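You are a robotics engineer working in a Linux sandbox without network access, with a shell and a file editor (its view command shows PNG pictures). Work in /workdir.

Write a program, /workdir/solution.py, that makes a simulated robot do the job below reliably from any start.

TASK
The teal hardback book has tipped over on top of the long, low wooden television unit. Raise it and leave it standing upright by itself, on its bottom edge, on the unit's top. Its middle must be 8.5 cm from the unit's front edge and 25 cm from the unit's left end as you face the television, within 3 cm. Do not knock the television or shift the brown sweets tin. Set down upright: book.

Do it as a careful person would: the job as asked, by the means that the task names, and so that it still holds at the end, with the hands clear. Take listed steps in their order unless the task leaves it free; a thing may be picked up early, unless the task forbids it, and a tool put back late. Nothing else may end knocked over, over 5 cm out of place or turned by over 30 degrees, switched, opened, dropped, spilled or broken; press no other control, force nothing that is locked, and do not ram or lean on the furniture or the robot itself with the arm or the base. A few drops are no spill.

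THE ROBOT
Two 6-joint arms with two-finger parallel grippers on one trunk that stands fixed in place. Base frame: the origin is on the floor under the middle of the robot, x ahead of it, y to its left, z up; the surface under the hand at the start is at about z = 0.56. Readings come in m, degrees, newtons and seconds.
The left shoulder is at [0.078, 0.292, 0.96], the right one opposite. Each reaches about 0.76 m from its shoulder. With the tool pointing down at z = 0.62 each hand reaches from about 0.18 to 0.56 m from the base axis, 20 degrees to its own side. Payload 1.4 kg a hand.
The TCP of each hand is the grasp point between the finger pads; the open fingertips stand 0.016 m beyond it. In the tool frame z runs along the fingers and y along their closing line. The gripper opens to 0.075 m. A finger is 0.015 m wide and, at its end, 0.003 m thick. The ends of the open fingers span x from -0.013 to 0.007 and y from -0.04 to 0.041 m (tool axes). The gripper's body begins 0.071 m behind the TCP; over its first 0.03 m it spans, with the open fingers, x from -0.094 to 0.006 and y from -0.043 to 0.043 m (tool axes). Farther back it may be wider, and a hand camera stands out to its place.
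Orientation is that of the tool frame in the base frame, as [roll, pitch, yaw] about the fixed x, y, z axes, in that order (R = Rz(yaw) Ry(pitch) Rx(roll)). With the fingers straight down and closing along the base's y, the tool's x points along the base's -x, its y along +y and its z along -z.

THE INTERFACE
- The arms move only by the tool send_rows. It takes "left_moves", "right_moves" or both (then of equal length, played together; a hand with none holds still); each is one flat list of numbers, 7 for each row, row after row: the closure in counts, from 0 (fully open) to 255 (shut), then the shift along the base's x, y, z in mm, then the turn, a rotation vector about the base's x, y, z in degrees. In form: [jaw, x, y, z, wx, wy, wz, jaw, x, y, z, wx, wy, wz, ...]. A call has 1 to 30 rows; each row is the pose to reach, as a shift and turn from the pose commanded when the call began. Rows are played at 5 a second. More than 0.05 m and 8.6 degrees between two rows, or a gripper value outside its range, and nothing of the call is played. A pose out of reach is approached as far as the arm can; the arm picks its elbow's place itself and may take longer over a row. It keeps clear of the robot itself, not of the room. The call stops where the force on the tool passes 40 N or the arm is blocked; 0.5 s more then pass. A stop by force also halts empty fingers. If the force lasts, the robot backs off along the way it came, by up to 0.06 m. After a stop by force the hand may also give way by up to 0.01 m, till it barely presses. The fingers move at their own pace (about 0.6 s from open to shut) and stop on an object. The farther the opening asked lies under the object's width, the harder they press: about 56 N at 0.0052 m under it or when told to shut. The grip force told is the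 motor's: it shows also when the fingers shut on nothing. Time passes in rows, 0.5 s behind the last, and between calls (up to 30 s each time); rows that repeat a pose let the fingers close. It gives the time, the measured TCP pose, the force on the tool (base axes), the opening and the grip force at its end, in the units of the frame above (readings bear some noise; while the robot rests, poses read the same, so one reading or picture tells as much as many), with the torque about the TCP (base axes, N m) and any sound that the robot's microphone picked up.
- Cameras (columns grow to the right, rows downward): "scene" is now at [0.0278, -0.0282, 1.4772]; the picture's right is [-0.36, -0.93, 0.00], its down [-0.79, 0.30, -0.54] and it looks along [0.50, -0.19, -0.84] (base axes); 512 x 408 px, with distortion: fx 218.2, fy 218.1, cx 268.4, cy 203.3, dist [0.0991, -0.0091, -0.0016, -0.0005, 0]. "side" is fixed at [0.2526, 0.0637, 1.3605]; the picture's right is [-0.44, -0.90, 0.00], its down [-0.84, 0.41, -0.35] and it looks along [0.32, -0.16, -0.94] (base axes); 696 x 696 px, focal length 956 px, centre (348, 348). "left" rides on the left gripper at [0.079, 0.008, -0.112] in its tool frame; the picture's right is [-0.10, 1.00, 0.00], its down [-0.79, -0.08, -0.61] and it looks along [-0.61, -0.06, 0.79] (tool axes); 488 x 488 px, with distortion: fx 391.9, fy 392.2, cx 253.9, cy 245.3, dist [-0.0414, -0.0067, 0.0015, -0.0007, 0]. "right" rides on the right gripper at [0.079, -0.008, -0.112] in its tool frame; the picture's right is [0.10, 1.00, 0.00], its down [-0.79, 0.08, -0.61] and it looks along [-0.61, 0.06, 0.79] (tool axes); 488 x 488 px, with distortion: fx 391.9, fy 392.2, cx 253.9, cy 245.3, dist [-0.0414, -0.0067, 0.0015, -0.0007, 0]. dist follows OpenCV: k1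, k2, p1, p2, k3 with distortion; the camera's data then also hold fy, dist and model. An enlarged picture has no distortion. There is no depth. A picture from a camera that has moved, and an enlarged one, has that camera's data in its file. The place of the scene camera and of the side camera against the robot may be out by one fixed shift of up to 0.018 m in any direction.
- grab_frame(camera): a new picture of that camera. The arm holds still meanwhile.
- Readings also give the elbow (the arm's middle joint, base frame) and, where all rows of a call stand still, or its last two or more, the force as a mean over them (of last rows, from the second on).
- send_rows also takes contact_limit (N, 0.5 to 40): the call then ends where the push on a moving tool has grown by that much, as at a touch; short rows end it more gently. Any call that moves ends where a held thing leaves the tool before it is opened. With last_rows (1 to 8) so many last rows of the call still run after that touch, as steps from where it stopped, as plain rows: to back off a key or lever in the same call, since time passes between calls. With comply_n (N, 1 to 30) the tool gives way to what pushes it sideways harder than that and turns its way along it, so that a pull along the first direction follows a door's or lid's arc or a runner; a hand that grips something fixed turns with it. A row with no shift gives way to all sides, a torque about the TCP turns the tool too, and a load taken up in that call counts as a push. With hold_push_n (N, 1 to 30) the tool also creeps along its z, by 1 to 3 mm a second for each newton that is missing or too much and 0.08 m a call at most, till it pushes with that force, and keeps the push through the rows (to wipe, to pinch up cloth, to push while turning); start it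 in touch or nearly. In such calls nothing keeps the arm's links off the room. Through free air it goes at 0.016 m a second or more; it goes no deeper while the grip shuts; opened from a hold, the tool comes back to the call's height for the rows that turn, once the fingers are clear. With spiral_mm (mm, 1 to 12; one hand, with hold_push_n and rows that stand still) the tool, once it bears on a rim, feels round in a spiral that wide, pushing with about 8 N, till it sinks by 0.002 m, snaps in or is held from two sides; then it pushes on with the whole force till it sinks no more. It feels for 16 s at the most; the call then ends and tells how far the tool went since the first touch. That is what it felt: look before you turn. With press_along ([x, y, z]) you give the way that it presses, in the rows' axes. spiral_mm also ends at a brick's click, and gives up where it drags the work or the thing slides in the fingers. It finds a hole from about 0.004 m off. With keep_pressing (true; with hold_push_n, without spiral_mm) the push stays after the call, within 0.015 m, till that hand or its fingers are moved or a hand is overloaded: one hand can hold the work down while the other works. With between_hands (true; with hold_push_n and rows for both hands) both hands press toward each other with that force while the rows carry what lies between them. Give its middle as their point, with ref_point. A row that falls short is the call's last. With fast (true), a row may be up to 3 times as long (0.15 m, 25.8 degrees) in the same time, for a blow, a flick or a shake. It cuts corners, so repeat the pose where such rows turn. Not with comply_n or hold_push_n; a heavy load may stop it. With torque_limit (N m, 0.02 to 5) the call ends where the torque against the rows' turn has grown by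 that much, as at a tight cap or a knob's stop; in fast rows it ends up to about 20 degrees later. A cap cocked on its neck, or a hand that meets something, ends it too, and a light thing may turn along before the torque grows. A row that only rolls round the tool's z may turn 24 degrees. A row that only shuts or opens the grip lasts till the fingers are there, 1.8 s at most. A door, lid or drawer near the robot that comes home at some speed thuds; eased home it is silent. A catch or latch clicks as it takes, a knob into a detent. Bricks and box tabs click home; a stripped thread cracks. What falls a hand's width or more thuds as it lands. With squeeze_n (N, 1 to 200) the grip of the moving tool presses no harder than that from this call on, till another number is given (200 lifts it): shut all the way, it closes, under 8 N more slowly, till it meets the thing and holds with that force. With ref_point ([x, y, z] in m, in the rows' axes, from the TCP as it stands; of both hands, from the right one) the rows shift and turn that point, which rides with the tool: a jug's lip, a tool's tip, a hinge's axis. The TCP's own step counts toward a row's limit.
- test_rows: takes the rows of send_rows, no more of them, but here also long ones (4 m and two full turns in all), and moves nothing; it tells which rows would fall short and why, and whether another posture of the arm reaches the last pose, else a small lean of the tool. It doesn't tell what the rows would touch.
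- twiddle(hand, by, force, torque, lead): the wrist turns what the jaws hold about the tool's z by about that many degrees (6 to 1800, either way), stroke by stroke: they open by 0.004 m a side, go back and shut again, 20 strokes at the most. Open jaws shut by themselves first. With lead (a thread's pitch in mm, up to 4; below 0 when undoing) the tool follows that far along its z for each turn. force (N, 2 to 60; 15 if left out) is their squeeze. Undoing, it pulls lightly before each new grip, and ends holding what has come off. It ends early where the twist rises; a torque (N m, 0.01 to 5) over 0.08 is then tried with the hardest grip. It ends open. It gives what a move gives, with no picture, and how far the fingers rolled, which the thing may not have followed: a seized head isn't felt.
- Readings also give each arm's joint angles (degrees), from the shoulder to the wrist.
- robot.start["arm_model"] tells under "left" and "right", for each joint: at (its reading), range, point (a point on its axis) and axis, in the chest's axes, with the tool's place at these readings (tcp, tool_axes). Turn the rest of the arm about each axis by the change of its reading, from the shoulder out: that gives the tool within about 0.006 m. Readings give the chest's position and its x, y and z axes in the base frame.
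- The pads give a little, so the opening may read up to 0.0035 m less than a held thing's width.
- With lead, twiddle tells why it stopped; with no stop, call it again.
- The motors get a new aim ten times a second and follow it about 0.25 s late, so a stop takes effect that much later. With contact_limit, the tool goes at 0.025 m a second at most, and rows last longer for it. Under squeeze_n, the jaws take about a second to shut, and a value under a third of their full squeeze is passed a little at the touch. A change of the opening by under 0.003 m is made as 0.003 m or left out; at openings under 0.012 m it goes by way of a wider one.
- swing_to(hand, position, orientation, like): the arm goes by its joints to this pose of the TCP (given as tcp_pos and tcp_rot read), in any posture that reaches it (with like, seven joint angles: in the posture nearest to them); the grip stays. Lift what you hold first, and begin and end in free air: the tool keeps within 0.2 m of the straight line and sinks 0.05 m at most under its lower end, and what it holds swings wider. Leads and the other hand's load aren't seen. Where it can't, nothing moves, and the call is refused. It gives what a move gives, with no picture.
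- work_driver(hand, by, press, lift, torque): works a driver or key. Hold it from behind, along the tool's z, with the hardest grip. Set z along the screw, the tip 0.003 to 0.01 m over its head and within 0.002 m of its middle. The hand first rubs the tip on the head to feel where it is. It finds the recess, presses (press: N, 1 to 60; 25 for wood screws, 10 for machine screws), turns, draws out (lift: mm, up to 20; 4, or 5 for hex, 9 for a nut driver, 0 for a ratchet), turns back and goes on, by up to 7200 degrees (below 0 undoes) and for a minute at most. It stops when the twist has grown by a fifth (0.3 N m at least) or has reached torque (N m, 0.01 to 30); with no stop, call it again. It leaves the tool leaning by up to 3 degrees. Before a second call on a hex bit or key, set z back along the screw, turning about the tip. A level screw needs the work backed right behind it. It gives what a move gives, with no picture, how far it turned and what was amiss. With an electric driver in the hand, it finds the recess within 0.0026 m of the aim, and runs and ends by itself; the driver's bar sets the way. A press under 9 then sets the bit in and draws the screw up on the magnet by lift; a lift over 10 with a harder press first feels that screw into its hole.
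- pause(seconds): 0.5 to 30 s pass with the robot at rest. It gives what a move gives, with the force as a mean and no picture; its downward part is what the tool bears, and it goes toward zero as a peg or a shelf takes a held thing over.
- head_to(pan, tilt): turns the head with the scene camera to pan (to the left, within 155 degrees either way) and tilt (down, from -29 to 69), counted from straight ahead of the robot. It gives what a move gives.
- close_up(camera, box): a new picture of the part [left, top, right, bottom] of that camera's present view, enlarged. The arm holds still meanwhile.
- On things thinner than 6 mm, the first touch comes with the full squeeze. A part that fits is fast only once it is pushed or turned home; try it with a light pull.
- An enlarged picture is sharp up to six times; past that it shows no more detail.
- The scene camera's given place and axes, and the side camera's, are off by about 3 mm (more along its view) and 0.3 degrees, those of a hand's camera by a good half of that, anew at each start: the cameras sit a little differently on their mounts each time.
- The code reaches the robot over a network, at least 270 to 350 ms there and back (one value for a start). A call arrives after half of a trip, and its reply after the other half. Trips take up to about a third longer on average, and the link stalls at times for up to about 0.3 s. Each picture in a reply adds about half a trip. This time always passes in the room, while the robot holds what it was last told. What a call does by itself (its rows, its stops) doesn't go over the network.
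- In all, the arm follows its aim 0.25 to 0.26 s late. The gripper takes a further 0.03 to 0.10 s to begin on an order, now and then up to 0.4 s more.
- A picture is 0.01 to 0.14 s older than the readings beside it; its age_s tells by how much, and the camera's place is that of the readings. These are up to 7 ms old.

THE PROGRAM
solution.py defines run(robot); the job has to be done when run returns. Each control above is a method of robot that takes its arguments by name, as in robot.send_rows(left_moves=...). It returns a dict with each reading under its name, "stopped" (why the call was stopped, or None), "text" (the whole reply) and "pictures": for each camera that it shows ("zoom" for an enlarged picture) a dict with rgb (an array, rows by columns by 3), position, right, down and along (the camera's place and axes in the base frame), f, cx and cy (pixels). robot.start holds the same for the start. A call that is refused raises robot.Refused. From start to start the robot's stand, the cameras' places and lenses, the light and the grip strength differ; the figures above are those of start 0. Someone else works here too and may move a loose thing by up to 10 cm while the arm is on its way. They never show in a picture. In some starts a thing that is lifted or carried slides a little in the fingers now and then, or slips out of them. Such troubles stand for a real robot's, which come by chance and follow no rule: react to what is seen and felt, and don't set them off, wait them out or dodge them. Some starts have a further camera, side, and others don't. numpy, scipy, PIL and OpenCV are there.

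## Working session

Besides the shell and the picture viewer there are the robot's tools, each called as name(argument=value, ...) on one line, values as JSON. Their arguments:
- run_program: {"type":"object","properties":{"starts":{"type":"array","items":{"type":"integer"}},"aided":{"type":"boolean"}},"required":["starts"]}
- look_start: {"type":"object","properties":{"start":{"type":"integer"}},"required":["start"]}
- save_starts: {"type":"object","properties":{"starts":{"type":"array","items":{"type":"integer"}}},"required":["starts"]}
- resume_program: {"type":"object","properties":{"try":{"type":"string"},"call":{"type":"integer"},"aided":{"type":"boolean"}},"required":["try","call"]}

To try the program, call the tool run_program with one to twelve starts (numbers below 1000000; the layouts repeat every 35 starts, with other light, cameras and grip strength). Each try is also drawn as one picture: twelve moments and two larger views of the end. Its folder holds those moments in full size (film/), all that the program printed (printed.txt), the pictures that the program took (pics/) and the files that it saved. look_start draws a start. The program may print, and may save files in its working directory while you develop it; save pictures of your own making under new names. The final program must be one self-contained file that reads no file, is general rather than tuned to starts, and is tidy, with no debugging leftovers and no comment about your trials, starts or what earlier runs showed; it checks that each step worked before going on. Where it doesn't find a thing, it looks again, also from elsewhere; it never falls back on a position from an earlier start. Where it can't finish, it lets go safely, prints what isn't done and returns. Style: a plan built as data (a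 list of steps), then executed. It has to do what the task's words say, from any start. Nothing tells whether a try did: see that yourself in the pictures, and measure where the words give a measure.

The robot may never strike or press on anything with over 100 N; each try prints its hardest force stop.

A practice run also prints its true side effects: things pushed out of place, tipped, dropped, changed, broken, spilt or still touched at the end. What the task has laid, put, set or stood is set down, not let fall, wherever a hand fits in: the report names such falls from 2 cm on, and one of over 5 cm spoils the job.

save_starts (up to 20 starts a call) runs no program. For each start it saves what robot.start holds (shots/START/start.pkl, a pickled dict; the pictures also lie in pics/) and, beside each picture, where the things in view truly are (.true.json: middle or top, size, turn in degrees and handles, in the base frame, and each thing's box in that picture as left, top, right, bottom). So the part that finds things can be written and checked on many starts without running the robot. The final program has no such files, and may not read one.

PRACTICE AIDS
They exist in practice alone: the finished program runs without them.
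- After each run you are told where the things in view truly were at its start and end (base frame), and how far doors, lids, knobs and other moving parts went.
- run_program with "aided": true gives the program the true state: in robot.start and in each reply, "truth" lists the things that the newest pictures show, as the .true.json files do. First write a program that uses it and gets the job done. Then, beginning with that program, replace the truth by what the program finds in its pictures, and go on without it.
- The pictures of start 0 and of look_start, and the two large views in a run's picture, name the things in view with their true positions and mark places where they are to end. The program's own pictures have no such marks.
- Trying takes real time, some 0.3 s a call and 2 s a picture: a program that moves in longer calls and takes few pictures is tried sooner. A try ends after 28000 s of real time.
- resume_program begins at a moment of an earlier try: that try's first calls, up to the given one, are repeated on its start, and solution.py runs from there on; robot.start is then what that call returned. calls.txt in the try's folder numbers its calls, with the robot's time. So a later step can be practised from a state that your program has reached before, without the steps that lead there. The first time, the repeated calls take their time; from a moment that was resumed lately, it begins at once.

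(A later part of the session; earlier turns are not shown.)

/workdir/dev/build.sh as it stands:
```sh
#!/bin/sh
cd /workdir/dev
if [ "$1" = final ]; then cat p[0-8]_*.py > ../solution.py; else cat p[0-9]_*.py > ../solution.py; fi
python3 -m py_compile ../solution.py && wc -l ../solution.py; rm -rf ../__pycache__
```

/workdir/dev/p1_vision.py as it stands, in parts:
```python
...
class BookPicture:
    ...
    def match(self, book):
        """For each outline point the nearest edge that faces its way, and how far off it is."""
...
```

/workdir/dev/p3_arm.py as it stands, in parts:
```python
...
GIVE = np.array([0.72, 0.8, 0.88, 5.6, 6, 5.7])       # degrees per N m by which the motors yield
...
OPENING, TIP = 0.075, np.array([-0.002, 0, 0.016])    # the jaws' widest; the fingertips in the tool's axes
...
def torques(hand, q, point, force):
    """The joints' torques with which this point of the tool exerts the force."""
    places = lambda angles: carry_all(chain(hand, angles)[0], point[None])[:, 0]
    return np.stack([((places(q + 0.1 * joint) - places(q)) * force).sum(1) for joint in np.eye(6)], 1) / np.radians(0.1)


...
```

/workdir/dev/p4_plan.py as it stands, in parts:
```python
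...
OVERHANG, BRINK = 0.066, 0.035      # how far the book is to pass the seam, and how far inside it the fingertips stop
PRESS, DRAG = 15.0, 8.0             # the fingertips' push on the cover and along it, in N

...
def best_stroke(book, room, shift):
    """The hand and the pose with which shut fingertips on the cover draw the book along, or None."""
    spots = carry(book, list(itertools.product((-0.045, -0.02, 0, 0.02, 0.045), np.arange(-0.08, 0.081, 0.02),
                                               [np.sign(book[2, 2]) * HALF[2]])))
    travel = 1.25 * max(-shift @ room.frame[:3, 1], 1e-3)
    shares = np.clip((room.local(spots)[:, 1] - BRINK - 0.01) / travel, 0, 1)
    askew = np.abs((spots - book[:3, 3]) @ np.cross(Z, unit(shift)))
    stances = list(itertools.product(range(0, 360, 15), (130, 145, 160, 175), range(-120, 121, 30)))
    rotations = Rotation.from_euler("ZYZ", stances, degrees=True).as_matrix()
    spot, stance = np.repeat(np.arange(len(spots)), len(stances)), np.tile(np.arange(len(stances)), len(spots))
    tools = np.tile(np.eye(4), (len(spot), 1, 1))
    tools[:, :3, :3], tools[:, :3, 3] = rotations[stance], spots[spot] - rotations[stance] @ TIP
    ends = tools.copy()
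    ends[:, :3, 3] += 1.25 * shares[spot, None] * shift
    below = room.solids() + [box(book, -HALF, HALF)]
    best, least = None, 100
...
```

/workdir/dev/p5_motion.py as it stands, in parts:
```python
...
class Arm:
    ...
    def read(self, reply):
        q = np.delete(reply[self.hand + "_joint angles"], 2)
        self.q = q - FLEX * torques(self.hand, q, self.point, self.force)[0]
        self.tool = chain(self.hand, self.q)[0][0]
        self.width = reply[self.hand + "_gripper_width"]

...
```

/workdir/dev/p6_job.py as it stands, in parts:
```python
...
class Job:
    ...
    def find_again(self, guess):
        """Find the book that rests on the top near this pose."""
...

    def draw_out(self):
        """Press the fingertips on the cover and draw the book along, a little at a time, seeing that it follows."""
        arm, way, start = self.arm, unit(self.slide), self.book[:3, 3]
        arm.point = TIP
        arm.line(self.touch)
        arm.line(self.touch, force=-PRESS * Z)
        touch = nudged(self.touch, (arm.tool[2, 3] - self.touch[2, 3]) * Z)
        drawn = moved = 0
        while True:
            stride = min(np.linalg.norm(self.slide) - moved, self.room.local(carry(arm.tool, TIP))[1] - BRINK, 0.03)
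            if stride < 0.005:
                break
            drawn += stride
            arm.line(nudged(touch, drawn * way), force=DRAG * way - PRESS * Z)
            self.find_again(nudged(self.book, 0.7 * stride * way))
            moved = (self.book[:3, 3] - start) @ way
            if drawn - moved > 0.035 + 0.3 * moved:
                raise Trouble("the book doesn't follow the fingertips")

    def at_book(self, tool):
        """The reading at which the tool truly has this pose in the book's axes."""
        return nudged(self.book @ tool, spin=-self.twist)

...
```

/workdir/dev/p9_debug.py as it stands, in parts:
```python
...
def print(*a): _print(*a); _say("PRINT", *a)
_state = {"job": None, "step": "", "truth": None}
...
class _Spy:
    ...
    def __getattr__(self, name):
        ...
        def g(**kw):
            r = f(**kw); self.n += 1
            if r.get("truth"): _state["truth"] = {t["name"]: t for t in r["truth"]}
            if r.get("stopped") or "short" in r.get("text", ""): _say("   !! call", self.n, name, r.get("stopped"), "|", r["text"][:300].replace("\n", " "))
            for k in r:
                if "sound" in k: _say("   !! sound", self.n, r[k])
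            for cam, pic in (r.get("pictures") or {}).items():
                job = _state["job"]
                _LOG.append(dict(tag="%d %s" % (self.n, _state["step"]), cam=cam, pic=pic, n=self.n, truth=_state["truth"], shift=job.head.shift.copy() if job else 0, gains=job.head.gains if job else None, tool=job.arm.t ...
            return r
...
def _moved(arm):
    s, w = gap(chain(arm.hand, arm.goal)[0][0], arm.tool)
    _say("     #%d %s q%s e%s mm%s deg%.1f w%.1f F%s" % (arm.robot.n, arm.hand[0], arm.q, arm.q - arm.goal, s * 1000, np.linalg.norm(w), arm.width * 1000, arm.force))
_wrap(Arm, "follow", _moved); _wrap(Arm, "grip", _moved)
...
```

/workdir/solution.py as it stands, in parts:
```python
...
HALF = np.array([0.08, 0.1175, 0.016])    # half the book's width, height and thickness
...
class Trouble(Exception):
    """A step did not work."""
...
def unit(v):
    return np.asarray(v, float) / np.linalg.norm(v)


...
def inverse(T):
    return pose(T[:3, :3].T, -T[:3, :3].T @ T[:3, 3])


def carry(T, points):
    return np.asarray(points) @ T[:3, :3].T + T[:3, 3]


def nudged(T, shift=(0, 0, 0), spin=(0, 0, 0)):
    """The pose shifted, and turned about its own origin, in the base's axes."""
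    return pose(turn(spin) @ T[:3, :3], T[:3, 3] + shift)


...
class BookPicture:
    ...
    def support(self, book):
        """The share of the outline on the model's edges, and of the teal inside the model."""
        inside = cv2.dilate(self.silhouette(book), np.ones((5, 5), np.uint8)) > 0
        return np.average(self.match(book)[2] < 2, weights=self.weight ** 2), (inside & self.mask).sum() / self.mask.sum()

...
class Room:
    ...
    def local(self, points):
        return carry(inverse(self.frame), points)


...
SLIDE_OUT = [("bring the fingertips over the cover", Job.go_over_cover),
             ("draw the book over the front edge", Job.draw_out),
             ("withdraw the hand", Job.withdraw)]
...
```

```bash
cd /workdir && cat runs/014_start12/trace.txt | cut -c1-230
```

```text
* fold the arms out of the view (call 0)
     #2 l q[ 24.4 -14.5  64.1  -9.2  90.7  23.5] e[ 0.4  0.5 -0.9  0.8  0.7 -0.5] mm[ 2.  -0.5  0.4] deg0.6 w75.1 F[0. 0. 0.]
     #4 r q[ 24.1 -15.2  66.2 -10.7  90.1  23.9] e[ 0.1 -0.2  1.2 -0.7  0.1 -0.1] mm[ 3.1  1.5 -3.8] deg0.3 w75.1 F[0. 0. 0.]
* find the book and the furniture (call 4)
   #10 measure c[219.6 169.3  17.4] up[ -0.1  -0.6 -89.4] yaw-6 low0.0 sup[0.93, 1.0] TRUE [0.645, -0.119, 0.576] yaw-147.0 tilt90 z[0.56, 0.592]
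   room [709.9 159.3 559.9] depth 0.425 tv [397.9 197.1] tin [ 34.  110.5 144.  193.5]
* bring the fingertips over the cover (call 10)
     #11 r q[ 24.1 -15.   65.7 -10.5  90.   23.7] e[ 0.1  0.   0.7 -0.5  0.  -0.3] mm[ 2.7  1.5 -2.5] deg0.3 w0.0 F[0. 0. 0.]
     #13 r q[19.5 71.5 76.5 -2.8 92.6  3.5] e[ 0.1 -0.4  0.7 -0.2  0.1 -0.1] mm[-2.1 -0.2  0.5] deg0.2 w0.0 F[0. 0. 0.]
   #14 check_unmoved c[219.6 169.3  17.4] up[ -0.1  -0.6 -89.4] yaw-6 low0.0 sup[0.84, 1.0] TRUE [0.645, -0.119, 0.576] yaw-147.0 tilt90 z[0.56, 0.592] tin [0.746, -0.024, 0.577]
   stroke right [ 55.3  23.2 -28. ] z [-52.6  22.9 -81.9] shift [  -0.  -116.2    0. ]
* draw the book over the front edge (call 14)
     #15 r q[19.4 78.9 71.4 -5.5 92.3  3.4] e[-0.  -0.1  0.1 -0.3 -0.2 -0.2] mm[0.8 0.7 1.2] deg0.4 w0.0 F[0. 0. 0.]
     #17 r q[19.5 76.9 71.8 -6.5 92.1  3.3] e[ 0.1 -2.2  0.6 -1.3 -0.4 -0.3] mm[12.4  6.3 19.9] deg2.9 w0.0 F[ -0.  -0. -15.]
     #18 r q[23.  74.  78.  -9.3 93.1  6. ] e[ 0.2  0.1  0.6 -3.2 -1.3 -0.4] mm[4.9 8.5 2.4] deg3.0 w0.0 F[ -5.    6.3 -15. ]
   #19 find_again c[227.2 146.2  17.3] up[ -0.2  -0.4 -89.5] yaw-7 low0.1 sup[0.84, 1.0] TRUE [0.625, -0.106, 0.576] yaw8.0 tilt90 z[0.56, 0.592] tin [0.746, -0.024, 0.577]
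     #20 r q[ 26.2  72.9  80.8 -10.4  94.8   8.7] e[-0.   0.2  0.6 -2.9 -1.6 -0.5] mm[3.6 6.4 0.8] deg2.7 w0.0 F[ -5.    6.3 -15. ]
   #21 find_again c[229.7 121.4  17. ] up[ -0.2  -0.4 -89.6] yaw-9 low0.0 sup[0.81, 1.0] TRUE [0.608, -0.088, 0.576] yaw-40.0 tilt90 z[0.56, 0.592] tin [0.746, -0.024, 0.577]
     #22 r q[ 29.9  71.8  83.2 -10.5  96.6  11.8] e[ 0.1 -0.1  1.  -2.2 -1.8 -0.4] mm[-1.1  6.5  0.2] deg2.3 w0.0 F[ -5.    6.3 -15. ]
   #23 find_again c[236.   93.3  16.2] up[  0.   -0.1 -89.9] yaw-14 low-0.0 sup[0.78, 1.0] TRUE [0.585, -0.07, 0.576] yaw-11.0 tilt90 z[0.56, 0.592] tin [0.746, -0.024, 0.577]
     #24 r q[ 30.8  71.8  83.3 -10.6  98.5  12.8] e[-0.6  0.2  0.5 -2.2 -0.8 -0.7] mm[ 5.1 -1.2  0.1] deg1.5 w0.0 F[ -5.    6.3 -15. ]
   #25 find_again c[236.7  92.6  16.6] up[ -0.1  -0.1 -89.8] yaw-14 low0.2 sup[0.79, 1.0] TRUE [0.584, -0.07, 0.576] yaw-12.0 tilt90 z[0.56, 0.592] tin [0.746, -0.024, 0.577]
     #26 r q[ 32.6  71.7  83.6 -10.2  99.8  14.1] e[-0.   0.1  0.4 -1.8 -0.2 -0.5] mm[2.7 1.7 0.1] deg1.3 w0.0 F[ -5.    6.3 -15. ]
   #27 find_again c[238.8  82.5  16.7] up[ -0.2   0.1 -89.8] yaw-16 low0.2 sup[0.8, 1.0] TRUE [0.576, -0.062, 0.576] yaw-18.0 tilt90 z[0.56, 0.592] tin [0.746, -0.024, 0.577]
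* withdraw the hand (call 27)
     #29 r q[ 32.6  72.7  83.9 -10.4  99.6  14. ] e[ 0.   1.   0.3 -0.2 -0.2 -0.1] mm[ -6.8  -3.7 -10.3] deg1.2 w0.0 F[0. 0. 0.]
     #30 r q[32.7 64.  88.9 -6.5 99.6 14. ] e[ 0.1  0.1  0.6 -0.5  0.   0. ] mm[-2.9 -0.8 -2.9] deg0.2 w0.0 F[0. 0. 0.]
     #32 r q[ 24.1 -15.9  65.8 -11.   89.9  24. ] e[ 0.1 -0.9  0.8 -1.  -0.1  0. ] mm[-7.1 -2.3  2.7] deg1.1 w0.0 F[0. 0. 0.]
     #33 r q[ 24.  -16.   65.8 -10.8  89.8  23.9] e[ 0.  -1.   0.8 -0.8 -0.2 -0.1] mm[-7.5 -2.8  2.4] deg1.0 w74.9 F[0. 0. 0.]
* find the book and the furniture (call 33)
   #38 measure c[237.7  83.2  15.7] up[ -0.3  -0.1 -89.7] yaw-16 low-0.8 sup[0.94, 1.0] TRUE [0.576, -0.062, 0.576] yaw-60.0 tilt90 z[0.56, 0.592]
   room [709.9 159.3 559.9] depth 0.425 tv [397.9 197.1] tin [ 34.  110.5 144.  193.5]
* bring the hand to the book (call 38)
     #40 l q[  14.7   72.9  118.7  -59.2   47.5 -110.6] e[-0.3 -0.3  1.4 -0.5 -0.6 -0.4] mm[-6.1  2.3  0.3] deg0.5 w75.1 F[0. 0. 0.]
   #41 check_unmoved c[237.7  83.2  15.7] up[ -0.3  -0.1 -89.7] yaw-16 low-0.8 sup[0.91, 1.0] TRUE [0.576, -0.062, 0.576] yaw-60.0 tilt90 z[0.56, 0.592] tin [0.746, -0.024, 0.577]
   #42 sight shift[  3.4 -11.1   2.8] twist[-0.9  1.1  1.8] sup[0.98, 1.0]
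     #43 l q[  20.4   88.3  107.3  -66.1   51.  -108.2] e[-0.7 -0.3  1.  -0.7 -1.1 -0.5] mm[-2.4  3.4  2.3] deg0.7 w75.1 F[0. 0. 0.]
   #44 sight shift[  2.  -13.1   2. ] twist[-0.4  1.3  2.4] sup[0.8, 1.0]
     #45 l q[  22.    88.4  105.6  -65.6   51.6 -107.3] e[-0.6 -0.8  1.6 -0.9 -0.9 -0.6] mm[-2.4  3.2  5.1] deg0.7 w75.1 F[0. 0. 0.]
     #46 l q[  22.5   89.5  103.8  -65.1   52.3 -106.8] e[-0.1  0.3 -0.2 -0.4 -0.2 -0.1] mm[ 0.1 -0.1 -0.2] deg0.4 w75.1 F[0. 0. 0.]
   grasp left at[50.  97.5  0. ] slant-5 way-1 skew[ 30.  -0. -10.] shift0 yaw220 lean-20 cost67.0
* put the fingers round the book (call 46)
   #47 check_unmoved c[237.7  83.2  15.7] up[ -0.3  -0.1 -89.7] yaw-16 low-0.8 sup[0.95, 1.0] TRUE [0.576, -0.062, 0.576] yaw-60.0 tilt90 z[0.56, 0.592] tin [0.746, -0.024, 0.577]
     #48 l q[  28.3   90.7   93.7  -58.7   56.9 -102.5] e[-0.1  0.2 -0.1 -0.4 -0.3 -0.1] mm[ 0.1 -0.3  0.2] deg0.4 w75.1 F[0. 0. 0.]
* take hold of the book (call 48)
     #49 l q[  28.4   90.9   93.7  -59.6   57.2 -102.9] e[ 0.   0.4 -0.1 -1.3  0.  -0.5] mm[ 0.9 -0.8  1.7] deg1.3 w56.5 F[0. 0. 0.]
     #51 l q[  30.    67.1  102.1  -44.2   56.9 -101. ] e[ 0.3  0.4 -0.  -0.7 -0.3 -0.7] mm[-2.4 -3.2 -1. ] deg1.1 w32.0 F[0.  0.  3.5]
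     #52 l q[  30.    67.1  102.1  -44.2   56.9 -100.9] e[ 0.3  0.4 -0.  -0.7 -0.3 -0.6] mm[-2.5 -3.1 -1.1] deg1.0 w31.9 F[0.  0.  3.5]
* lift the book (call 52)
   #53 watch c[237.3 122.6  88.6] up[ 10.8  28.5 -59.2] yaw-12 low3.7 sup[0.96, 1.0] TRUE [0.605, -0.093, 0.645] yaw135.0 tilt62 z[0.56, 0.73] tin [0.746, -0.024, 0.577] held [ 49.5 105.4   6.4] [ 0.1 -4.6  2.1]
     #54 l q[  30.1   62.9  104.4  -39.9   57.3 -100.4] e[ 0.1  0.6 -0.1  2.   0.4  0.5] mm[ -5.3   3.3 -12.1] deg2.7 w31.9 F[0. 0. 7.]
     #55 l q[  30.1   62.6  104.5  -41.    57.1 -100.6] e[0.1 0.3 0.  0.9 0.2 0.3] mm[-3.   1.3 -6. ] deg1.3 w31.9 F[0. 0. 7.]
   #56 watch c[237.6 124.  110.7] up[ 11.5  28.8 -58.6] yaw-11 low24.6 sup[0.97, 1.0] TRUE [0.604, -0.095, 0.669] yaw136.0 tilt61 z[0.583, 0.755] tin [0.746, -0.024, 0.577] held [ 50.8 106.4  13.3] [ 0.7 -4.5  1.9]
* carry the book over its place (call 56)
     #59 l q[ 34.3  44.3  88.7  25.5  99.3 108.5] e[ 0.1 -1.3  1.5  1.6  0.5 -0.4] mm[-9.5  7.  -0.2] deg2.0 w31.9 F[0. 0. 7.]
   grasp left at[50.  97.5  0. ] slant-5 way-1 skew[ 30.  -0. -10.] shift0 yaw220 lean-24 cost67.0
* set the book down (call 59)
   #60 watch c[275.7  53.6 154.5] up[ 1.8 65.1 24.8] yaw-139 low38.6 sup[0.93, 1.0] TRUE [0.529, -0.064, 0.713] yaw-12.0 tilt25 z[0.597, 0.829] tin [0.746, -0.024, 0.577] held [ 52.3  99.2 -11.6] [-1.5 -3.5  2.5]
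     #61 l q[ 34.5  44.8  91.   22.6  97.8 108.8] e[ 0.1 -0.2 -0.9  1.   0.6  0.2] mm[ 2.3 -0.9  4.5] deg0.6 w31.9 F[0. 0. 7.]
   #62 watch c[285.1  50.7 145.7] up[ 0.4 65.5 24.5] yaw-140 low31.6 sup[0.91, 1.0] TRUE [0.521, -0.067, 0.702] yaw-12.0 tilt24 z[0.587, 0.816] tin [0.746, -0.024, 0.577] held [ 51.   96.8 -11.9] [-1.7 -3.5  2.4]
     #63 l q[ 34.4  45.6  91.   22.   97.3 108.8] e[-0.1  0.  -0.3  0.2  0.1  0. ] mm[1.5 0.  1.1] deg0.2 w31.9 F[0. 0. 7.]
   #64 watch c[287.8  49.9 140.8] up[ 0.1 65.8 24.2] yaw-140 low26.9 sup[0.92, 1.0] TRUE [0.519, -0.069, 0.695] yaw-12.0 tilt24 z[0.581, 0.81] tin [0.746, -0.024, 0.577] held [ 51.5  95.5 -11.1] [-1.7 -3.5  2.2]
     #65 l q[ 34.4  48.3  92.1  17.7  97.3 108.8] e[ 0.1 -0.7  0.3 -0.2  0.2 -0.1] mm[ 0.9 -0.7  5.1] deg0.6 w31.9 F[0. 0. 7.]
     #66 l q[ 34.5  47.6  91.6  17.6  97.4 108.7] e[ 0.2 -1.9 -0.2  0.2  0.3 -0.2] mm[ 5.5 -4.6 17.3] deg2.0 w31.9 F[0. 0. 0.]
   #67 watch c[285.3  56.8 113.6] up[-0.1 64.8 25.2] yaw-140 low0.3 sup[0.89, 1.0] TRUE [0.52, -0.071, 0.674] yaw-12.0 tilt24 z[0.56, 0.788] tin [0.746, -0.024, 0.577] held [ 50.1 109.5  -3.8] [-1.1 -3.2  2.1]
     #68 l q[ 34.3  46.7  91.3  21.3  97.1 109. ] e[-0.   0.8  0.2 -0.5 -0.   0.1] mm[-1.6  1.4 -7.7] deg0.6 w31.9 F[0. 0. 7.]
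     #69 l q[ 34.4  44.7  94.4  20.2  97.1 109. ] e[-0.1  0.7 -0.2  0.  -0.1 -0. ] mm[-0.7  1.  -4.9] deg0.5 w31.9 F[0. 0. 7.]
     #70 l q[ 34.4  46.5  95.3  16.6  97.1 109.1] e[-0.1 -0.8  0.   0.4 -0.1  0.1] mm[ 1.2 -0.2  6.2] deg0.4 w31.9 F[0. 0. 7.]
     #71 l q[ 34.5  45.8  94.8  16.3  97.2 108.9] e[ 0.  -1.9 -0.5  0.6  0.  -0.1] mm[ 6.2 -4.5 18.3] deg1.8 w31.9 F[0. 0. 0.]
   #72 watch c[288.6  46.8 113.5] up[-0.2 65.1 24.9] yaw-140 low-0.1 sup[0.9, 1.0] TRUE [0.512, -0.065, 0.674] yaw-12.0 tilt24 z[0.56, 0.788] tin [0.746, -0.024, 0.577] held [ 50.  109.9  -2.7] [-0.9 -2.9  2.5]
* let go of the book (call 72)
     #74 l q[ 30.5  62.7  56.7  37.3  96.3 105.3] e[ 0.1 -1.6  2.  -0.2  0.7  0.2] mm[-3.2  3.2  4.3] deg0.7 w56.3 F[0. 0. 0.]
     #75 l q[ 30.4  63.8  55.6  37.   95.7 105.1] e[ 0.  -0.5  0.9 -0.5  0.1 -0. ] mm[-0.8  0.9  0.5] deg0.1 w56.3 F[0. 0. 0.]
   #76 find_again c[258.   81.  117.6] up[ 0.2 89.8 -0.1] yaw-140 low-0.2 sup[0.91, 1.0] TRUE [0.559, -0.075, 0.677] yaw-12.0 tilt0 z[0.56, 0.795] tin [0.746, -0.024, 0.577] held [ 50.  109.9  -2.7] [-0.9 -2.9  2.5]
     #77 l q[ 30.5  63.8  55.6  37.   95.7 105.1] e[ 0.1 -0.5  0.9 -0.5  0.1 -0. ] mm[-1.4 -0.   0.5] deg0.2 w75.1 F[0. 0. 0.]
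* withdraw the hand (call 77)
     #78 l q[ 30.5  63.7  57.   36.7  96.  105.1] e[ 0.  -0.1  1.4 -0.3  0.3 -0. ] mm[-4.4  3.6 -7.1] deg1.0 w75.1 F[0. 0. 0.]
     #79 l q[ 30.9  52.8  66.   39.2  96.3 105.2] e[-0.2 -0.6  1.1  0.1  0.1 -0.5] mm[-2.7  4.3 -0.6] deg0.7 w75.1 F[0. 0. 0.]
     #81 l q[ 23.5 -15.4  64.5  -9.9  89.9  23.9] e[-0.5 -0.4 -0.5  0.1 -0.1 -0.1] mm[-5.6  4.9  4.4] deg1.0 w75.1 F[0. 0. 0.]
     #82 l q[ 23.5 -15.4  64.5  -9.9  89.8  23.9] e[-0.5 -0.4 -0.5  0.1 -0.2 -0.1] mm[-5.7  4.6  4.3] deg0.9 w75.1 F[0. 0. 0.]
* find the book and the furniture (call 82)
   #87 measure c[258.6  80.7 118.1] up[ 0.  89.9 -0. ] yaw-140 low0.5 sup[0.93, 1.0] TRUE [0.559, -0.075, 0.677] yaw-12.0 tilt0 z[0.56, 0.795]
   room [711.9 146.2 561.9] depth 0.425 tv [397.9 197.1] tin [ 36.  110.5 144.  193.5]
PRINT The book stands upright, 1.7 cm from its place.
```

```bash
cd /workdir && cat runs/015_start0/trace.txt | cut -c1-200 | grep -v 'F\[0. 0. 0.\]' 
```

```text
* fold the arms out of the view (call 0)
* find the book and the furniture (call 4)
   #10 measure c[225.9 152.4  16.4] up[ -0.1  -0.1 -89.8] yaw-6 low0.0 sup[0.98, 1.0] TRUE [0.575, -0.083, 0.576] yaw-131.0 tilt90 z[0.56, 0.592]
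   room [662.6 176.6 554.9] depth 0.423 tv [397.2 198.7] tin [ 36.  108.5 144.  191.5]
* bring the fingertips over the cover (call 10)
   #14 check_unmoved c[225.9 152.4  16.4] up[ -0.1  -0.1 -89.8] yaw-6 low0.0 sup[0.83, 1.0] TRUE [0.575, -0.083, 0.576] yaw-131.0 tilt90 z[0.56, 0.592] tin [0.69, 0.006, 0.577]
   stroke right [ 28.3   6.6 -28.1] z [-44.5  36.2 -81.9] shift [  0.  -99.4   0. ]
* draw the book over the front edge (call 14)
     #17 r q[ 23.3  73.5  81.7 -12.  102.1  49.1] e[ 0.2 -3.2  1.8 -2.6 -0.9 -0.1] mm[12.8 10.6 25.7] deg4.1 w0.0 F[ -0.  -0. -15.]
     #18 r q[ 27.1  70.2  88.2 -12.6 102.7  52.8] e[ 0.5 -0.8  2.7 -4.2 -2.2  0.5] mm[-4.4 10.   2.2] deg3.4 w0.0 F[ -5.    6.2 -15. ]
   #19 find_again c[229.3 142.8  16.4] up[ -0.   -0.2 -89.8] yaw-7 low-0.1 sup[0.87, 1.0] TRUE [0.567, -0.077, 0.576] yaw7.0 tilt90 z[0.56, 0.592] tin [0.69, 0.006, 0.577]
     #20 r q[ 30.3  69.7  89.1 -11.9 105.7  55.3] e[-0.  -0.5  1.9 -3.4 -1.1 -0.3] mm[-0.2  3.4  1.7] deg2.2 w0.0 F[ -5.    6.2 -15. ]
   #21 find_again c[228.7 132.   16.3] up[ -0.   -0.1 -89.9] yaw-7 low0.1 sup[0.85, 1.0] TRUE [0.56, -0.069, 0.576] yaw1.0 tilt90 z[0.56, 0.592] tin [0.69, 0.006, 0.577]
     #22 r q[ 34.1  69.3  89.8 -11.1 107.4  58.7] e[ 0.  -0.4  1.8 -3.2 -1.3 -0.3] mm[-0.9  4.3  1.6] deg2.2 w0.0 F[ -5.    6.2 -15. ]
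   #23 find_again c[228.1 114.   16.4] up[ -0.   -0.3 -89.7] yaw-8 low-0.1 sup[0.79, 1.0] TRUE [0.55, -0.054, 0.576] yaw-29.0 tilt90 z[0.56, 0.592] tin [0.69, 0.006, 0.577]
PRINT Could not draw the book over the front edge: the book doesn't follow the fingertips.
* find the book and the furniture (call 29)
   #34 measure c[228.1 114.2  15.7] up[ -0.4  -0.2 -89.6] yaw-8 low-1.2 sup[0.98, 1.0] TRUE [0.549, -0.054, 0.576] yaw-137.0 tilt90 z[0.56, 0.592]
   room [662.6 176.6 554.9] depth 0.423 tv [397.2 198.7] tin [ 36.  108.5 144.  191.5]
* bring the fingertips over the cover (call 34)
   #38 check_unmoved c[228.1 114.2  15.7] up[ -0.4  -0.2 -89.6] yaw-8 low-1.2 sup[0.86, 1.0] TRUE [0.549, -0.054, 0.576] yaw-137.0 tilt90 z[0.56, 0.592] tin [0.69, 0.006, 0.577]
   stroke right [ 29.8 -16.2 -28.2] z [-52.3  23.4 -81.9] shift [ -0. -61.   0.]
* draw the book over the front edge (call 38)
     #40 r q[ 22.7  72.5  86.1 -17.4  92.6  36.6] e[ 0.  -3.   2.  -3.  -1.8  0.3] mm[11.3 10.9 24.2] deg4.4 w0.0 F[ -0.  -0. -15.]
     #41 r q[ 26.7  69.2  92.2 -17.9  94.3  39.8] e[ 0.4 -0.7  2.6 -3.9 -2.2  0.5] mm[-5.   8.8  3. ] deg3.2 w0.0 F[ -5.    6.2 -15. ]
   #42 find_again c[231.7 104.4  17. ] up[  0.1  -0.3 -89.7] yaw-9 low0.2 sup[0.85, 1.0] TRUE [0.541, -0.049, 0.576] yaw9.0 tilt90 z[0.56, 0.592] tin [0.69, 0.006, 0.577]
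     #43 r q[ 29.5  68.7  93.4 -18.1  98.5  41.6] e[-0.6 -0.6  1.9 -3.4 -0.1 -0.8] mm[ 3.8 -4.1  3. ] deg1.9 w0.0 F[ -5.    6.2 -15. ]
   #44 find_again c[231.9 104.   17.7] up[  0.3  -0.4 -89.5] yaw-9 low0.4 sup[0.8, 1.0] TRUE [0.541, -0.049, 0.576] yaw1.0 tilt90 z[0.56, 0.592] tin [0.69, 0.006, 0.577]
PRINT Could not draw the book over the front edge: the book doesn't follow the fingertips.
* find the book and the furniture (call 50)
   #55 measure c[231.4 104.1  16.3] up[ -0.2   0.1 -89.8] yaw-9 low-0.1 sup[0.95, 1.0] TRUE [0.541, -0.048, 0.576] yaw-55.0 tilt90 z[0.56, 0.592]
   room [662.6 176.6 554.9] depth 0.423 tv [397.2 198.7] tin [ 36.  108.5 144.  191.5]
* bring the fingertips over the cover (call 55)
   #59 check_unmoved c[231.4 104.1  16.3] up[ -0.2   0.1 -89.8] yaw-9 low-0.1 sup[0.82, 1.0] TRUE [0.541, -0.048, 0.576] yaw-55.0 tilt90 z[0.56, 0.592] tin [0.69, 0.006, 0.577]
   stroke right [ 25.4 -22.  -31.1] z [-33.8   5.4 -94. ] shift [ -0.  -50.9   0. ]
* draw the book over the front edge (call 59)
     #61 r q[ 29.6  74.1  76.8   7.3  90.4 -91.1] e[ 0.3 -2.7  0.3  0.7  0.7 -0.4] mm[10.   7.2 22.6] deg2.0 w0.0 F[ -0.  -0. -15.]
     #62 r q[ 33.2  71.6  82.1   4.8  89.  -88.1] e[ 0.3 -0.5  1.4 -2.4 -2.  -0.8] mm[-1.6  8.8  0.5] deg2.8 w0.0 F[ -5.    6.2 -15. ]
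   #63 find_again c[232.6  96.9  16. ] up[  0.    0.1 -89.9] yaw-10 low-0.2 sup[0.84, 1.0] TRUE [0.535, -0.044, 0.576] yaw10.0 tilt90 z[0.56, 0.592] tin [0.69, 0.006, 0.577]
     #64 r q[ 36.7  71.4  82.2   5.3  90.7 -84.9] e[ 0.1 -0.4  0.6 -1.5 -1.6 -1.1] mm[1.  6.8 1.8] deg2.3 w0.0 F[ -5.    6.2 -15. ]
   #65 find_again c[233.3  78.6  15.9] up[ -0.1  -0.  -89.9] yaw-11 low-0.3 sup[0.82, 1.0] TRUE [0.523, -0.03, 0.576] yaw-10.0 tilt90 z[0.56, 0.592] tin [0.69, 0.006, 0.577]
     #66 r q[ 39.3  71.4  82.2   5.7  92.3 -82.3] e[ 0.1 -0.3  0.5 -1.1 -0.8 -1. ] mm[0.9 4.8 1.6] deg1.6 w0.0 F[ -5.    6.2 -15. ]
   #67 find_again c[234.6  67.2  17.8] up[  0.3  -0.5 -89.4] yaw-13 low0.3 sup[0.76, 1.0] TRUE [0.515, -0.021, 0.576] yaw-20.0 tilt90 z[0.56, 0.592] tin [0.69, 0.006, 0.577]
* withdraw the hand (call 67)
* find the book and the furniture (call 72)
   #77 measure c[236.1  63.1  22.2] up[  1.2  -1.  -88.4] yaw-13 low2.3 sup[0.93, 1.0] TRUE [0.515, -0.021, 0.576] yaw-57.0 tilt90 z[0.56, 0.592]
   room [662.6 176.6 554.9] depth 0.423 tv [397.2 198.7] tin [ 36.  108.5 146.  191.5]
* bring the hand to the book (call 77)
   #80 check_unmoved c[236.1  63.1  22.2] up[  1.2  -1.  -88.4] yaw-13 low2.3 sup[0.94, 1.0] TRUE [0.515, -0.021, 0.576] yaw-57.0 tilt90 z[0.56, 0.592] tin [0.69, 0.006, 0.577]
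   #81 sight shift[-12.9  -3.7   5.3] twist[-2.2  2.9  1.2] sup[0.97, 1.0]
   #83 sight shift[-11.4  -3.3   4.1] twist[-2.2  2.8  2.1] sup[0.94, 1.0]
   grasp left at[-10.   97.5   0. ] slant-5 way1 skew[-30.  -0.   0.] shift-2 yaw20 lean16 cost50.6
* put the fingers round the book (call 85)
   #86 check_unmoved c[236.1  63.1  22.2] up[  1.2  -1.  -88.4] yaw-13 low2.3 sup[0.94, 1.0] TRUE [0.515, -0.021, 0.576] yaw-57.0 tilt90 z[0.56, 0.592] tin [0.69, 0.006, 0.577]
* take hold of the book (call 87)
     #89 l q[ 15.9  70.1 101.6 -41.8  49.7  61.1] e[ 0.2  0.1  0.3 -0.  -1.2 -0.6] mm[-6.  -2.4 -0.3] deg1.5 w32.6 F[0.  0.  3.5]
     #90 l q[ 16.   70.2 101.7 -42.   49.7  61. ] e[ 0.3  0.2  0.4 -0.2 -1.2 -0.7] mm[-7.1 -2.9 -1.1] deg1.6 w31.9 F[0.  0.  3.5]
* lift the book (call 90)
   #91 watch c[240.3 107.3  72.1] up[  0.5  29.1 -60.9] yaw-12 low0.3 sup[0.97, 1.0] TRUE [0.537, -0.056, 0.631] yaw118.0 tilt61 z[0.56, 0.703] tin [0.69, 0.006, 0.577] held [ -4.  120.1   3.2] [-0.1 
     #92 l q[ 16.2  65.3 105.  -38.1  50.5  60.6] e[ 0.2 -0.   0.6  1.8  0.8 -0.4] mm[-6.9  1.9 -7.6] deg2.3 w31.9 F[0. 0. 7.]
     #93 l q[ 16.   65.3 104.4 -38.8  50.5  61.1] e[ 0.  -0.   0.   1.1  0.8  0.1] mm[-0.8  1.7 -3.6] deg1.5 w31.9 F[0. 0. 7.]
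   #94 watch c[238.  107.4  92. ] up[  1.5  30.8 -59.2] yaw-11 low16.1 sup[0.97, 1.0] TRUE [0.538, -0.055, 0.652] yaw120.0 tilt59 z[0.577, 0.728] tin [0.69, 0.006, 0.577] held [ -2.8 121.4   7. ] [0.5
* carry the book over its place (call 94)
     #96 l q[ 36.1  48.4  73.9  46.3  92.8 102.8] e[ 0.3 -0.5  0.8  0.6  0.5  0.4] mm[-4.6  2.3 -0.3] deg0.9 w31.9 F[0. 0. 7.]
   grasp left at[-10.   97.5   0. ] slant-5 way1 skew[-30.  -0.   0.] shift-2 yaw30 lean12 cost50.6
* set the book down (call 96)
   #97 watch c[266.9  62.6 147.7] up[ -2.   78.  -11.9] yaw31 low26.8 sup[0.95, 1.0] TRUE [0.484, -0.038, 0.711] yaw160.0 tilt12 z[0.59, 0.831] tin [0.69, 0.006, 0.577] held [ -6.  116.5   7.8] [-0.  
     #98 l q[ 35.   48.5  73.9  45.1  90.9 101.5] e[ 0.1 -1.   0.5  0.1  0.3  0.3] mm[-0.3  0.4  5.9] deg0.5 w31.9 F[0. 0. 7.]
   #99 watch c[267.1  69.2 148.7] up[ -0.1  77.6 -12.4] yaw30 low30.4 sup[0.94, 1.0] TRUE [0.488, -0.043, 0.712] yaw159.0 tilt13 z[0.594, 0.831] tin [0.69, 0.006, 0.577] held [ -8.2 117.1   7.2] [-0. 
     #100 l q[ 34.8  50.8  76.1  40.8  90.7 101.5] e[ 0.1 -0.8  0.7 -0.1 -0.   0.1] mm[-1.5 -0.   3.6] deg0.2 w31.9 F[0. 0. 7.]
   #102 watch c[267.9  60.3 118.1] up[ -0.3  78.8 -11.2] yaw30 low-0.7 sup[0.93, 1.0] TRUE [0.484, -0.037, 0.678] yaw159.0 tilt12 z[0.56, 0.797] tin [0.69, 0.006, 0.577] held [ -6.1 121.4   0.1] [1.2 
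     #103 l q[ 34.8  49.7  73.6  45.7  90.9 101.6] e[0.1 0.3 0.1 0.7 0.2 0.2] mm[-3.2  1.9 -3.8] deg1.0 w31.9 F[0. 0. 7.]
     #104 l q[ 34.8  51.3  69.4  47.7  90.9 101.5] e[ 0.1 -0.5  0.4  0.6  0.2  0.1] mm[-2.9  1.6  1.7] deg0.5 w31.9 F[0. 0. 7.]
     #105 l q[ 34.8  53.4  71.1  43.8  90.9 101.6] e[ 0.1 -0.6  0.1  0.8  0.2  0.2] mm[-2.   1.   3.4] deg0.4 w31.9 F[0. 0. 7.]
   #107 watch c[265.2  67.7 118.4] up[ -0.2  79.1 -10.9] yaw30 low-0.4 sup[0.92, 1.0] TRUE [0.491, -0.041, 0.678] yaw160.0 tilt11 z[0.56, 0.797] tin [0.69, 0.006, 0.577] held [ -5.1 121.5   0.3] [1.2 
* let go of the book (call 107)
   #110 find_again c[254.1  87.7 117.5] up[-0.1 89.6  0.4] yaw30 low-0.2 sup[0.93, 1.0] TRUE [0.513, -0.049, 0.677] yaw160.0 tilt0 z[0.56, 0.795] tin [0.69, 0.006, 0.577] held [ -5.1 121.5   0.3] [1.2
* withdraw the hand (call 111)
* find the book and the furniture (call 116)
   #121 measure c[253.4  87.6 116.9] up[-0.2 89.5  0.4] yaw30 low-1.0 sup[0.99, 1.0] TRUE [0.513, -0.049, 0.677] yaw160.0 tilt0 z[0.56, 0.795]
   room [651.1 173.3 559. ] depth 0.423 tv [397.2 198.7] tin [ 36.  108.5 144.  191.5]
PRINT The book stands upright, 0.8 cm from its place.
```

```bash
cd /workdir/dev && cat > t15.py <<'EOF'
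exec(open('lib.py').read())
import re
np.set_printoptions(precision=1)
for run in sys.argv[1:]:
    print(run)
    for line in open(glob.glob(f'/workdir/runs/{run}*/trace.txt')[0]):
        m=re.match(r'\s+#(\d+) (\w) q\[(.*?)\] e\[(.*?)\].*F\[(.*?)\]',line)
        if m:
            q,e,F=(np.array(m.group(i).split(),float) for i in (3,4,5))
            if F[2]>-5: continue
            hand='left' if m.group(2)=='l' else 'right'
            J=np.array([torques(hand,q[None],TIP,a)[0] for a in np.eye(3)]).T
            w=1/np.array([.3,.7,.7,.4,.4,.4])
            dF,res,*_=np.linalg.lstsq((GIVE[:,None]*J)*w[:,None],-e*w,rcond=None)
            T=F+dF; print(m.group(1),T,'ratio %.2f'%(np.hypot(*T[:2])/-T[2]),'res',res)
        elif 'find_again' in line: print('      ',line.strip()[:70])
EOF
python3 t15.py 011_start0 011_start12 014 015
```

```text
011_start0
30 [  3.6   1.3 -23.2] ratio 0.16 res [2.9]
31 [ -4.8   7.2 -19.9] ratio 0.44 res [17.3]
       #32 find_again c[227.  144.8  24. ] up[  1.1  -2.9 -86.9] yaw-7 low0.5
33 [ -8.3   6.6 -17.2] ratio 0.61 res [7.7]
       #34 find_again c[217.9 129.4  15.6] up[ -0.  -0. -90.] yaw-7 low-0.4 s
35 [-10.4   4.8 -14.4] ratio 0.79 res [12.5]
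       #36 find_again c[215.  103.3  16.3] up[  0.1   0.  -89.9] yaw-8 low0.1
37 [-10.4   4.4 -14.2] ratio 0.80 res [7.2]
       #38 find_again c[212.3  77.5  16.6] up[  0.4  -0.1 -89.6] yaw-9 low-0.
39 [ -4.4   5.4 -15. ] ratio 0.46 res [0.]
011_start12
30 [  2.4   0.4 -20.5] ratio 0.12 res [3.5]
31 [ -9.6   4.8 -13.4] ratio 0.80 res [20.6]
       #32 find_again c[220.  169.4  18. ] up[ -0.5  -0.6 -89.3] yaw-6 low0.2
33 [-13.3   4.1 -10.5] ratio 1.33 res [9.6]
       #34 find_again c[217.4 146.8  18. ] up[ -0.5  -0.6 -89.3] yaw-8 low0.1
35 [-14.1   2.4  -8.7] ratio 1.65 res [15.4]
       #36 find_again c[218.3 117.1  18.1] up[ -0.5  -0.6 -89.2] yaw-10 low0.
37 [-13.8   3.3  -9.2] ratio 1.54 res [6.2]
       #38 find_again c[218.9  93.9  18.1] up[ -0.5  -0.6 -89.2] yaw-12 low0.
39 [4.5 1.4 6.6] ratio -0.72 res [8.9]
       #40 find_again c[218.9  93.9  18.1] up[ -0.5  -0.6 -89.2] yaw-12 low0.
014
17 [  2.    0.3 -20.4] ratio 0.10 res [4.8]
18 [ -8.7   3.9 -11.4] ratio 0.84 res [7.1]
       #19 find_again c[227.2 146.2  17.3] up[ -0.2  -0.4 -89.5] yaw-7 low0.1
20 [ -8.4   3.7 -11. ] ratio 0.84 res [10.]
       #21 find_again c[229.7 121.4  17. ] up[ -0.2  -0.4 -89.6] yaw-9 low0.0
22 [ -7.    4.  -12.3] ratio 0.65 res [10.8]
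       #23 find_again c[236.   93.3  16.2] up[  0.   -0.1 -89.9] yaw-14 low-0
24 [ -8.3   4.7 -10.9] ratio 0.88 res [11.7]
       #25 find_again c[236.7  92.6  16.6] up[ -0.1  -0.1 -89.8] yaw-14 low0.
26 [ -7.    5.3 -13.1] ratio 0.67 res [3.7]
       #27 find_again c[238.8  82.5  16.7] up[ -0.2   0.1 -89.8] yaw-16 low0.
       #76 find_again c[258.   81.  117.6] up[ 0.2 89.8 -0.1] yaw-140 low-0.2
015
17 [  3.4   0.4 -23.6] ratio 0.14 res [18.4]
18 [ -7.8   2.9 -13.2] ratio 0.63 res [31.6]
       #19 find_again c[229.3 142.8  16.4] up[ -0.   -0.2 -89.8] yaw-7 low-0.
20 [ -7.7   4.1 -12.9] ratio 0.67 res [21.8]
       #21 find_again c[228.7 132.   16.3] up[ -0.   -0.1 -89.9] yaw-7 low0.1
22 [ -7.6   3.8 -12.5] ratio 0.68 res [20.1]
       #23 find_again c[228.1 114.   16.4] up[ -0.   -0.3 -89.7] yaw-8 low-0.
40 [  3.5   0.8 -24.4] ratio 0.15 res [20.]
41 [ -6.7   3.2 -14.7] ratio 0.51 res [30.]
       #42 find_again c[231.7 104.4  17. ] up[  0.1  -0.3 -89.7] yaw-9 low0.2
43 [ -7.3   5.3 -14.7] ratio 0.61 res [28.4]
       #44 find_again c[231.9 104.   17.7] up[  0.3  -0.4 -89.5] yaw-9 low0.4
61 [  3.9   0.6 -23. ] ratio 0.17 res [3.5]
62 [ -6.7   3.9 -12.6] ratio 0.61 res [9.8]
       #63 find_again c[232.6  96.9  16. ] up[  0.    0.1 -89.9] yaw-10 low-0
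64 [ -6.1   4.5 -13.1] ratio 0.57 res [7.9]
       #65 find_again c[233.3  78.6  15.9] up[ -0.1  -0.  -89.9] yaw-11 low-0
66 [ -5.7   5.2 -14.1] ratio 0.55 res [5.7]
       #67 find_again c[234.6  67.2  17.8] up[  0.3  -0.5 -89.4] yaw-13 low0.
       #110 find_again c[254.1  87.7 117.5] up[-0.1 89.6  0.4] yaw30 low-0.2 
```

```bash
cd /workdir/dev && python3 - <<'EOF'
def sub(f,a,b):
    s=open(f).read()
    if s.count(a)!=1: print('MISS',f,s.count(a)); return
    open(f,'w').write(s.replace(a,b))
sub('p4_plan.py','range(0, 360, 15), (130, 145, 160, 175), range(-120, 121, 30)','range(0, 360, 10), (130, 140, 150, 160, 170, 180), (0, 180)')
sub('p9_debug.py','''            r = f(**kw); self.n += 1
''','''            r = f(**kw); self.n += 1; _state["reply"] = r
''')
sub('p9_debug.py','''w%.1f F%s" % (''','''w%.1f F%s R%s" % (''')
sub('p9_debug.py','''arm.width * 1000, arm.force))''','''arm.width * 1000, arm.force, np.round(_state["reply"][arm.hand + "_contact_force"]).astype(int)))''')
EOF
./build.sh; cat >> ../solution.py <<'EOF'
_ex = execute
def execute(job, plan):
    r = _ex(job, plan)
    if plan is SLIDE_OUT: raise SystemExit
    return r
EOF
```

```text
1383 ../solution.py
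```

resume_program(try="011_start0", call=18, aided=true)

```text
start 0: the program ran to its end; ended at 186 s after 27 calls; force stops 0; side effects: none; picture: runs/016_start0/film.png
truly, at the start (base frame, m): book middle [0.597, -0.013, 0.6], turned 39.0 degrees; television middle [0.217, -0.473, 0.8], turned -140.0 degrees; sweets tin middle [0.69, 0.006, 0.577], turned 130.0 degrees; television cord middle [0.537, -0.401, 0.592]
truly, at the end (base frame, m): book middle [0.563, -0.075, 0.576], turned 17.0 degrees; television rack top top [0.597, 0.009, 0.56], turned -140.0 degrees
truly, parts that move: toy cupboard right door turns from 0 (shut) to 100 (open) degrees: 0 at the start, 0 to 0 on the way, 0 at the end; toy cupboard left door turns from 0 (shut) to 100 (open) degrees: 0 at the start, 0 to 0 on the way, 0 at the end
Could not draw the book over the front edge: the book doesn't follow the fingertips.
Not done:
```

```bash
cd /workdir && cat runs/016_start0/trace.txt | cut -c1-200 | tail -n +7
```

```text
* bring the fingertips over the cover (call 10)
     #11 r q[ 24.1 -14.2  64.4 -10.8  89.9  23.9] e[ 0.1  0.8 -0.6 -0.8 -0.1 -0.1] mm[2.1 1.7 2.3] deg0.6 w0.0 F[0. 0. 0.] R[0 0 0]
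     #13 r q[ 22.5  67.9  90.6 -19.   91.2   1.6] e[ 0.1 -0.9  1.4 -1.1 -0.4 -0.3] mm[-2.   0.8  3.3] deg0.7 w0.0 F[0. 0. 0.] R[1 0 1]
   #14 check_unmoved c[225.5 151.8  16. ] up[ -0.  -0. -90.] yaw-6 low-0.0 sup[0.88, 1.0] TRUE [0.575, -0.083, 0.576] yaw-131.0 tilt90 z[0.56, 0.592] tin [0.69, 0.006, 0.577]
   stroke right [ 31.5   2.6 -27. ] z [-60.7  21.1 -76.6] shift [  0.  -98.8   0. ]
* draw the book over the front edge (call 14)
     #15 r q[ 22.5  74.7  86.2 -22.   91.    1.5] e[ 0.1 -1.5  1.6 -1.2 -0.6 -0.4] mm[1.1 2.6 9. ] deg1.3 w0.0 F[0. 0. 0.] R[-5 -2  6]
     #17 r q[ 22.5  73.2  86.5 -23.8  90.6   1.7] e[ 0.1 -3.   2.  -3.  -1.  -0.2] mm[12.6  8.8 24.9] deg4.2 w0.0 F[ -0.  -0. -15.] R[-7 -2 30]
     #18 r q[ 26.3  70.   92.7 -24.3  91.1   4.3] e[ 0.2 -0.6  2.4 -3.6 -2.8 -0.3] mm[-5.3  8.6  2. ] deg3.5 w0.0 F[ -5.    6.2 -15. ] R[ 8 -5 13]
   #19 find_again c[230.1 138.9  17.3] up[  0.2  -0.4 -89.5] yaw-7 low0.1 sup[0.84, 1.0] TRUE [0.564, -0.075, 0.576] yaw13.0 tilt90 z[0.56, 0.592] tin [0.69, 0.006, 0.577]
     #20 r q[ 29.2  69.6  93.7 -24.6  96.    6.4] e[-0.6 -0.2  1.6 -3.  -0.3 -1.1] mm[ 3.1 -4.6  1.4] deg1.7 w0.0 F[ -5.    6.2 -15. ] R[ 6 -8 16]
   #21 find_again c[229.8 138.6  16.1] up[  0.1  -0.  -89.9] yaw-7 low-0.1 sup[0.85, 1.0] TRUE [0.563, -0.075, 0.576] yaw4.0 tilt90 z[0.56, 0.592] tin [0.69, 0.006, 0.577]
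PRINT Could not draw the book over the front edge: the book doesn't follow the fingertips.
     #23 r q[ 29.2  70.   95.3 -25.5  95.2   6.2] e[-0.   0.4  1.6 -0.9 -0.8 -0.2] mm[-10.2  -3.2  -8.1] deg1.3 w0.0 F[0. 0. 0.] R[-1 -1 -2]
     #24 r q[ 29.2  60.3 101.1 -21.4  94.9   6.1] e[-0.  -0.3  1.2 -0.7 -0.3 -0.1] mm[-4.5 -1.6 -1.3] deg0.4 w0.0 F[0. 0. 0.] R[ 5  3 -5]
     #26 r q[ 24.1 -15.1  64.4  -9.9  89.6  23.7] e[ 0.1 -0.1 -0.6  0.1 -0.4 -0.3] mm[-4.8 -0.6  3.5] deg0.8 w0.0 F[0. 0. 0.] R[ 0  1 -1]
     #27 r q[ 24.1 -15.3  64.4  -9.9  89.6  23.7] e[ 0.1 -0.3 -0.6  0.1 -0.4 -0.3] mm[-6.8 -1.5  4.4] deg1.0 w75.0 F[0. 0. 0.] R[1 0 0]
PRINT Not done: 
```

```bash
cd /workdir/dev && python3 - <<'EOF'
def sub(f,a,b):
    s=open(f).read()
    if s.count(a)!=1: print('MISS',f,s.count(a)); return
    open(f,'w').write(s.replace(a,b))
sub('p4_plan.py','range(0, 360, 10), (130, 140, 150, 160, 170, 180), (0, 180)','range(0, 360, 15), (130, 145, 160, 175), range(-120, 121, 30)')
sub('p4_plan.py','PRESS, DRAG = 15.0, 8.0  ','PRESS, DRAG = 24.0, 11.0 ')
s=open('p6_job.py').read()
a=s.index('    def draw_out(self):'); b=s.index('    def at_book(self')
s=s[:a]+'''    def draw_out(self):
        """Press the fingertips on the cover and draw the book along, a little at a time, while it has support."""
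        arm, way, start = self.arm, unit(self.slide), self.book[:3, 3]
        arm.point = TIP
        arm.line(self.touch)
        for share in (0.35, 0.7):
            arm.line(arm.tool, force=-share * PRESS * Z)
        aim, moved = arm.tool, 0
        for _ in range(10):
            tip = carry(arm.tool, TIP)
            stride = min(0.03, np.linalg.norm(self.slide) - moved, self.room.local(tip)[1] - BRINK,
                         (HALF - np.abs(carry(inverse(self.book), tip)))[:2].min() - 0.015)
            if stride < 0.005:
                break
            aim = nudged(aim, stride * way + (arm.tool[2, 3] - aim[2, 3]) * Z)
            arm.line(aim, force=DRAG * way - PRESS * Z)
            self.find_again(nudged(self.book, 0.7 * stride * way))
            moved = (self.book[:3, 3] - start) @ way
        if moved < 0.005:
            raise Trouble("the book doesn't follow the fingertips")

'''+s[b:]
open('p6_job.py','w').write(s)
EOF
./build.sh; cat >> ../solution.py <<'EOF'
_ex = execute
def execute(job, plan):
    r = _ex(job, plan)
    if plan is SLIDE_OUT: raise SystemExit
    return r
EOF
```

```text
1385 ../solution.py
```

resume_program(try="011_start0", call=18, aided=true)

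```text
start 0: the program ran to its end; ended at 174 s after 23 calls; force stops 0; side effects: none; picture: runs/017_start0/film.png
truly, at the start (base frame, m): book middle [0.597, -0.013, 0.6], turned 39.0 degrees; television middle [0.217, -0.473, 0.8], turned -140.0 degrees; sweets tin middle [0.69, 0.006, 0.577], turned 130.0 degrees; television cord middle [0.537, -0.401, 0.592]
truly, at the end (base frame, m): book middle [0.569, -0.074, 0.576], turned 26.0 degrees; television rack top top [0.597, 0.009, 0.56], turned -140.0 degrees
truly, parts that move: toy cupboard right door turns from 0 (shut) to 100 (open) degrees: 0 at the start, 0 to 0 on the way, 0 at the end; toy cupboard left door turns from 0 (shut) to 100 (open) degrees: 0 at the start, 0 to 0 on the way, 0 at the end
Could not draw the book over the front edge: the right arm was stopped: stopped in row 25 (right hand): the arm was blocked (hand on something outside); the commanded pose is now the measured one.
Not done:
```

resume_program(try="011_start12", call=18, aided=true)

```text
start 12: the program ran to its end; ended at 173 s after 23 calls; force stops 0; side effects: none; picture: runs/018_start12/film.png
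truly, at the start (base frame, m): book middle [0.652, -0.041, 0.6], turned 38.0 degrees; television middle [0.261, -0.492, 0.8], turned -142.0 degrees; television cord middle [0.583, -0.427, 0.592]; television plug middle [0.739, -0.371, 0.78], turned -142.0 degrees
truly, at the end (base frame, m): book middle [0.641, -0.112, 0.576], turned 91.0 degrees; television rack top top [0.653, -0.019, 0.56], turned -142.0 degrees
truly, parts that move: toy cupboard right door turns from 0 (shut) to 100 (open) degrees: 0 at the start, 0 to 0 on the way, 0 at the end; toy cupboard left door turns from 0 (shut) to 100 (open) degrees: 0 at the start, 0 to 0 on the way, 0 at the end
Could not draw the book over the front edge: the right arm was stopped: stopped in row 26 (right hand): the arm was blocked (hand on something outside); the commanded pose is now the measured one.
Not done:
```

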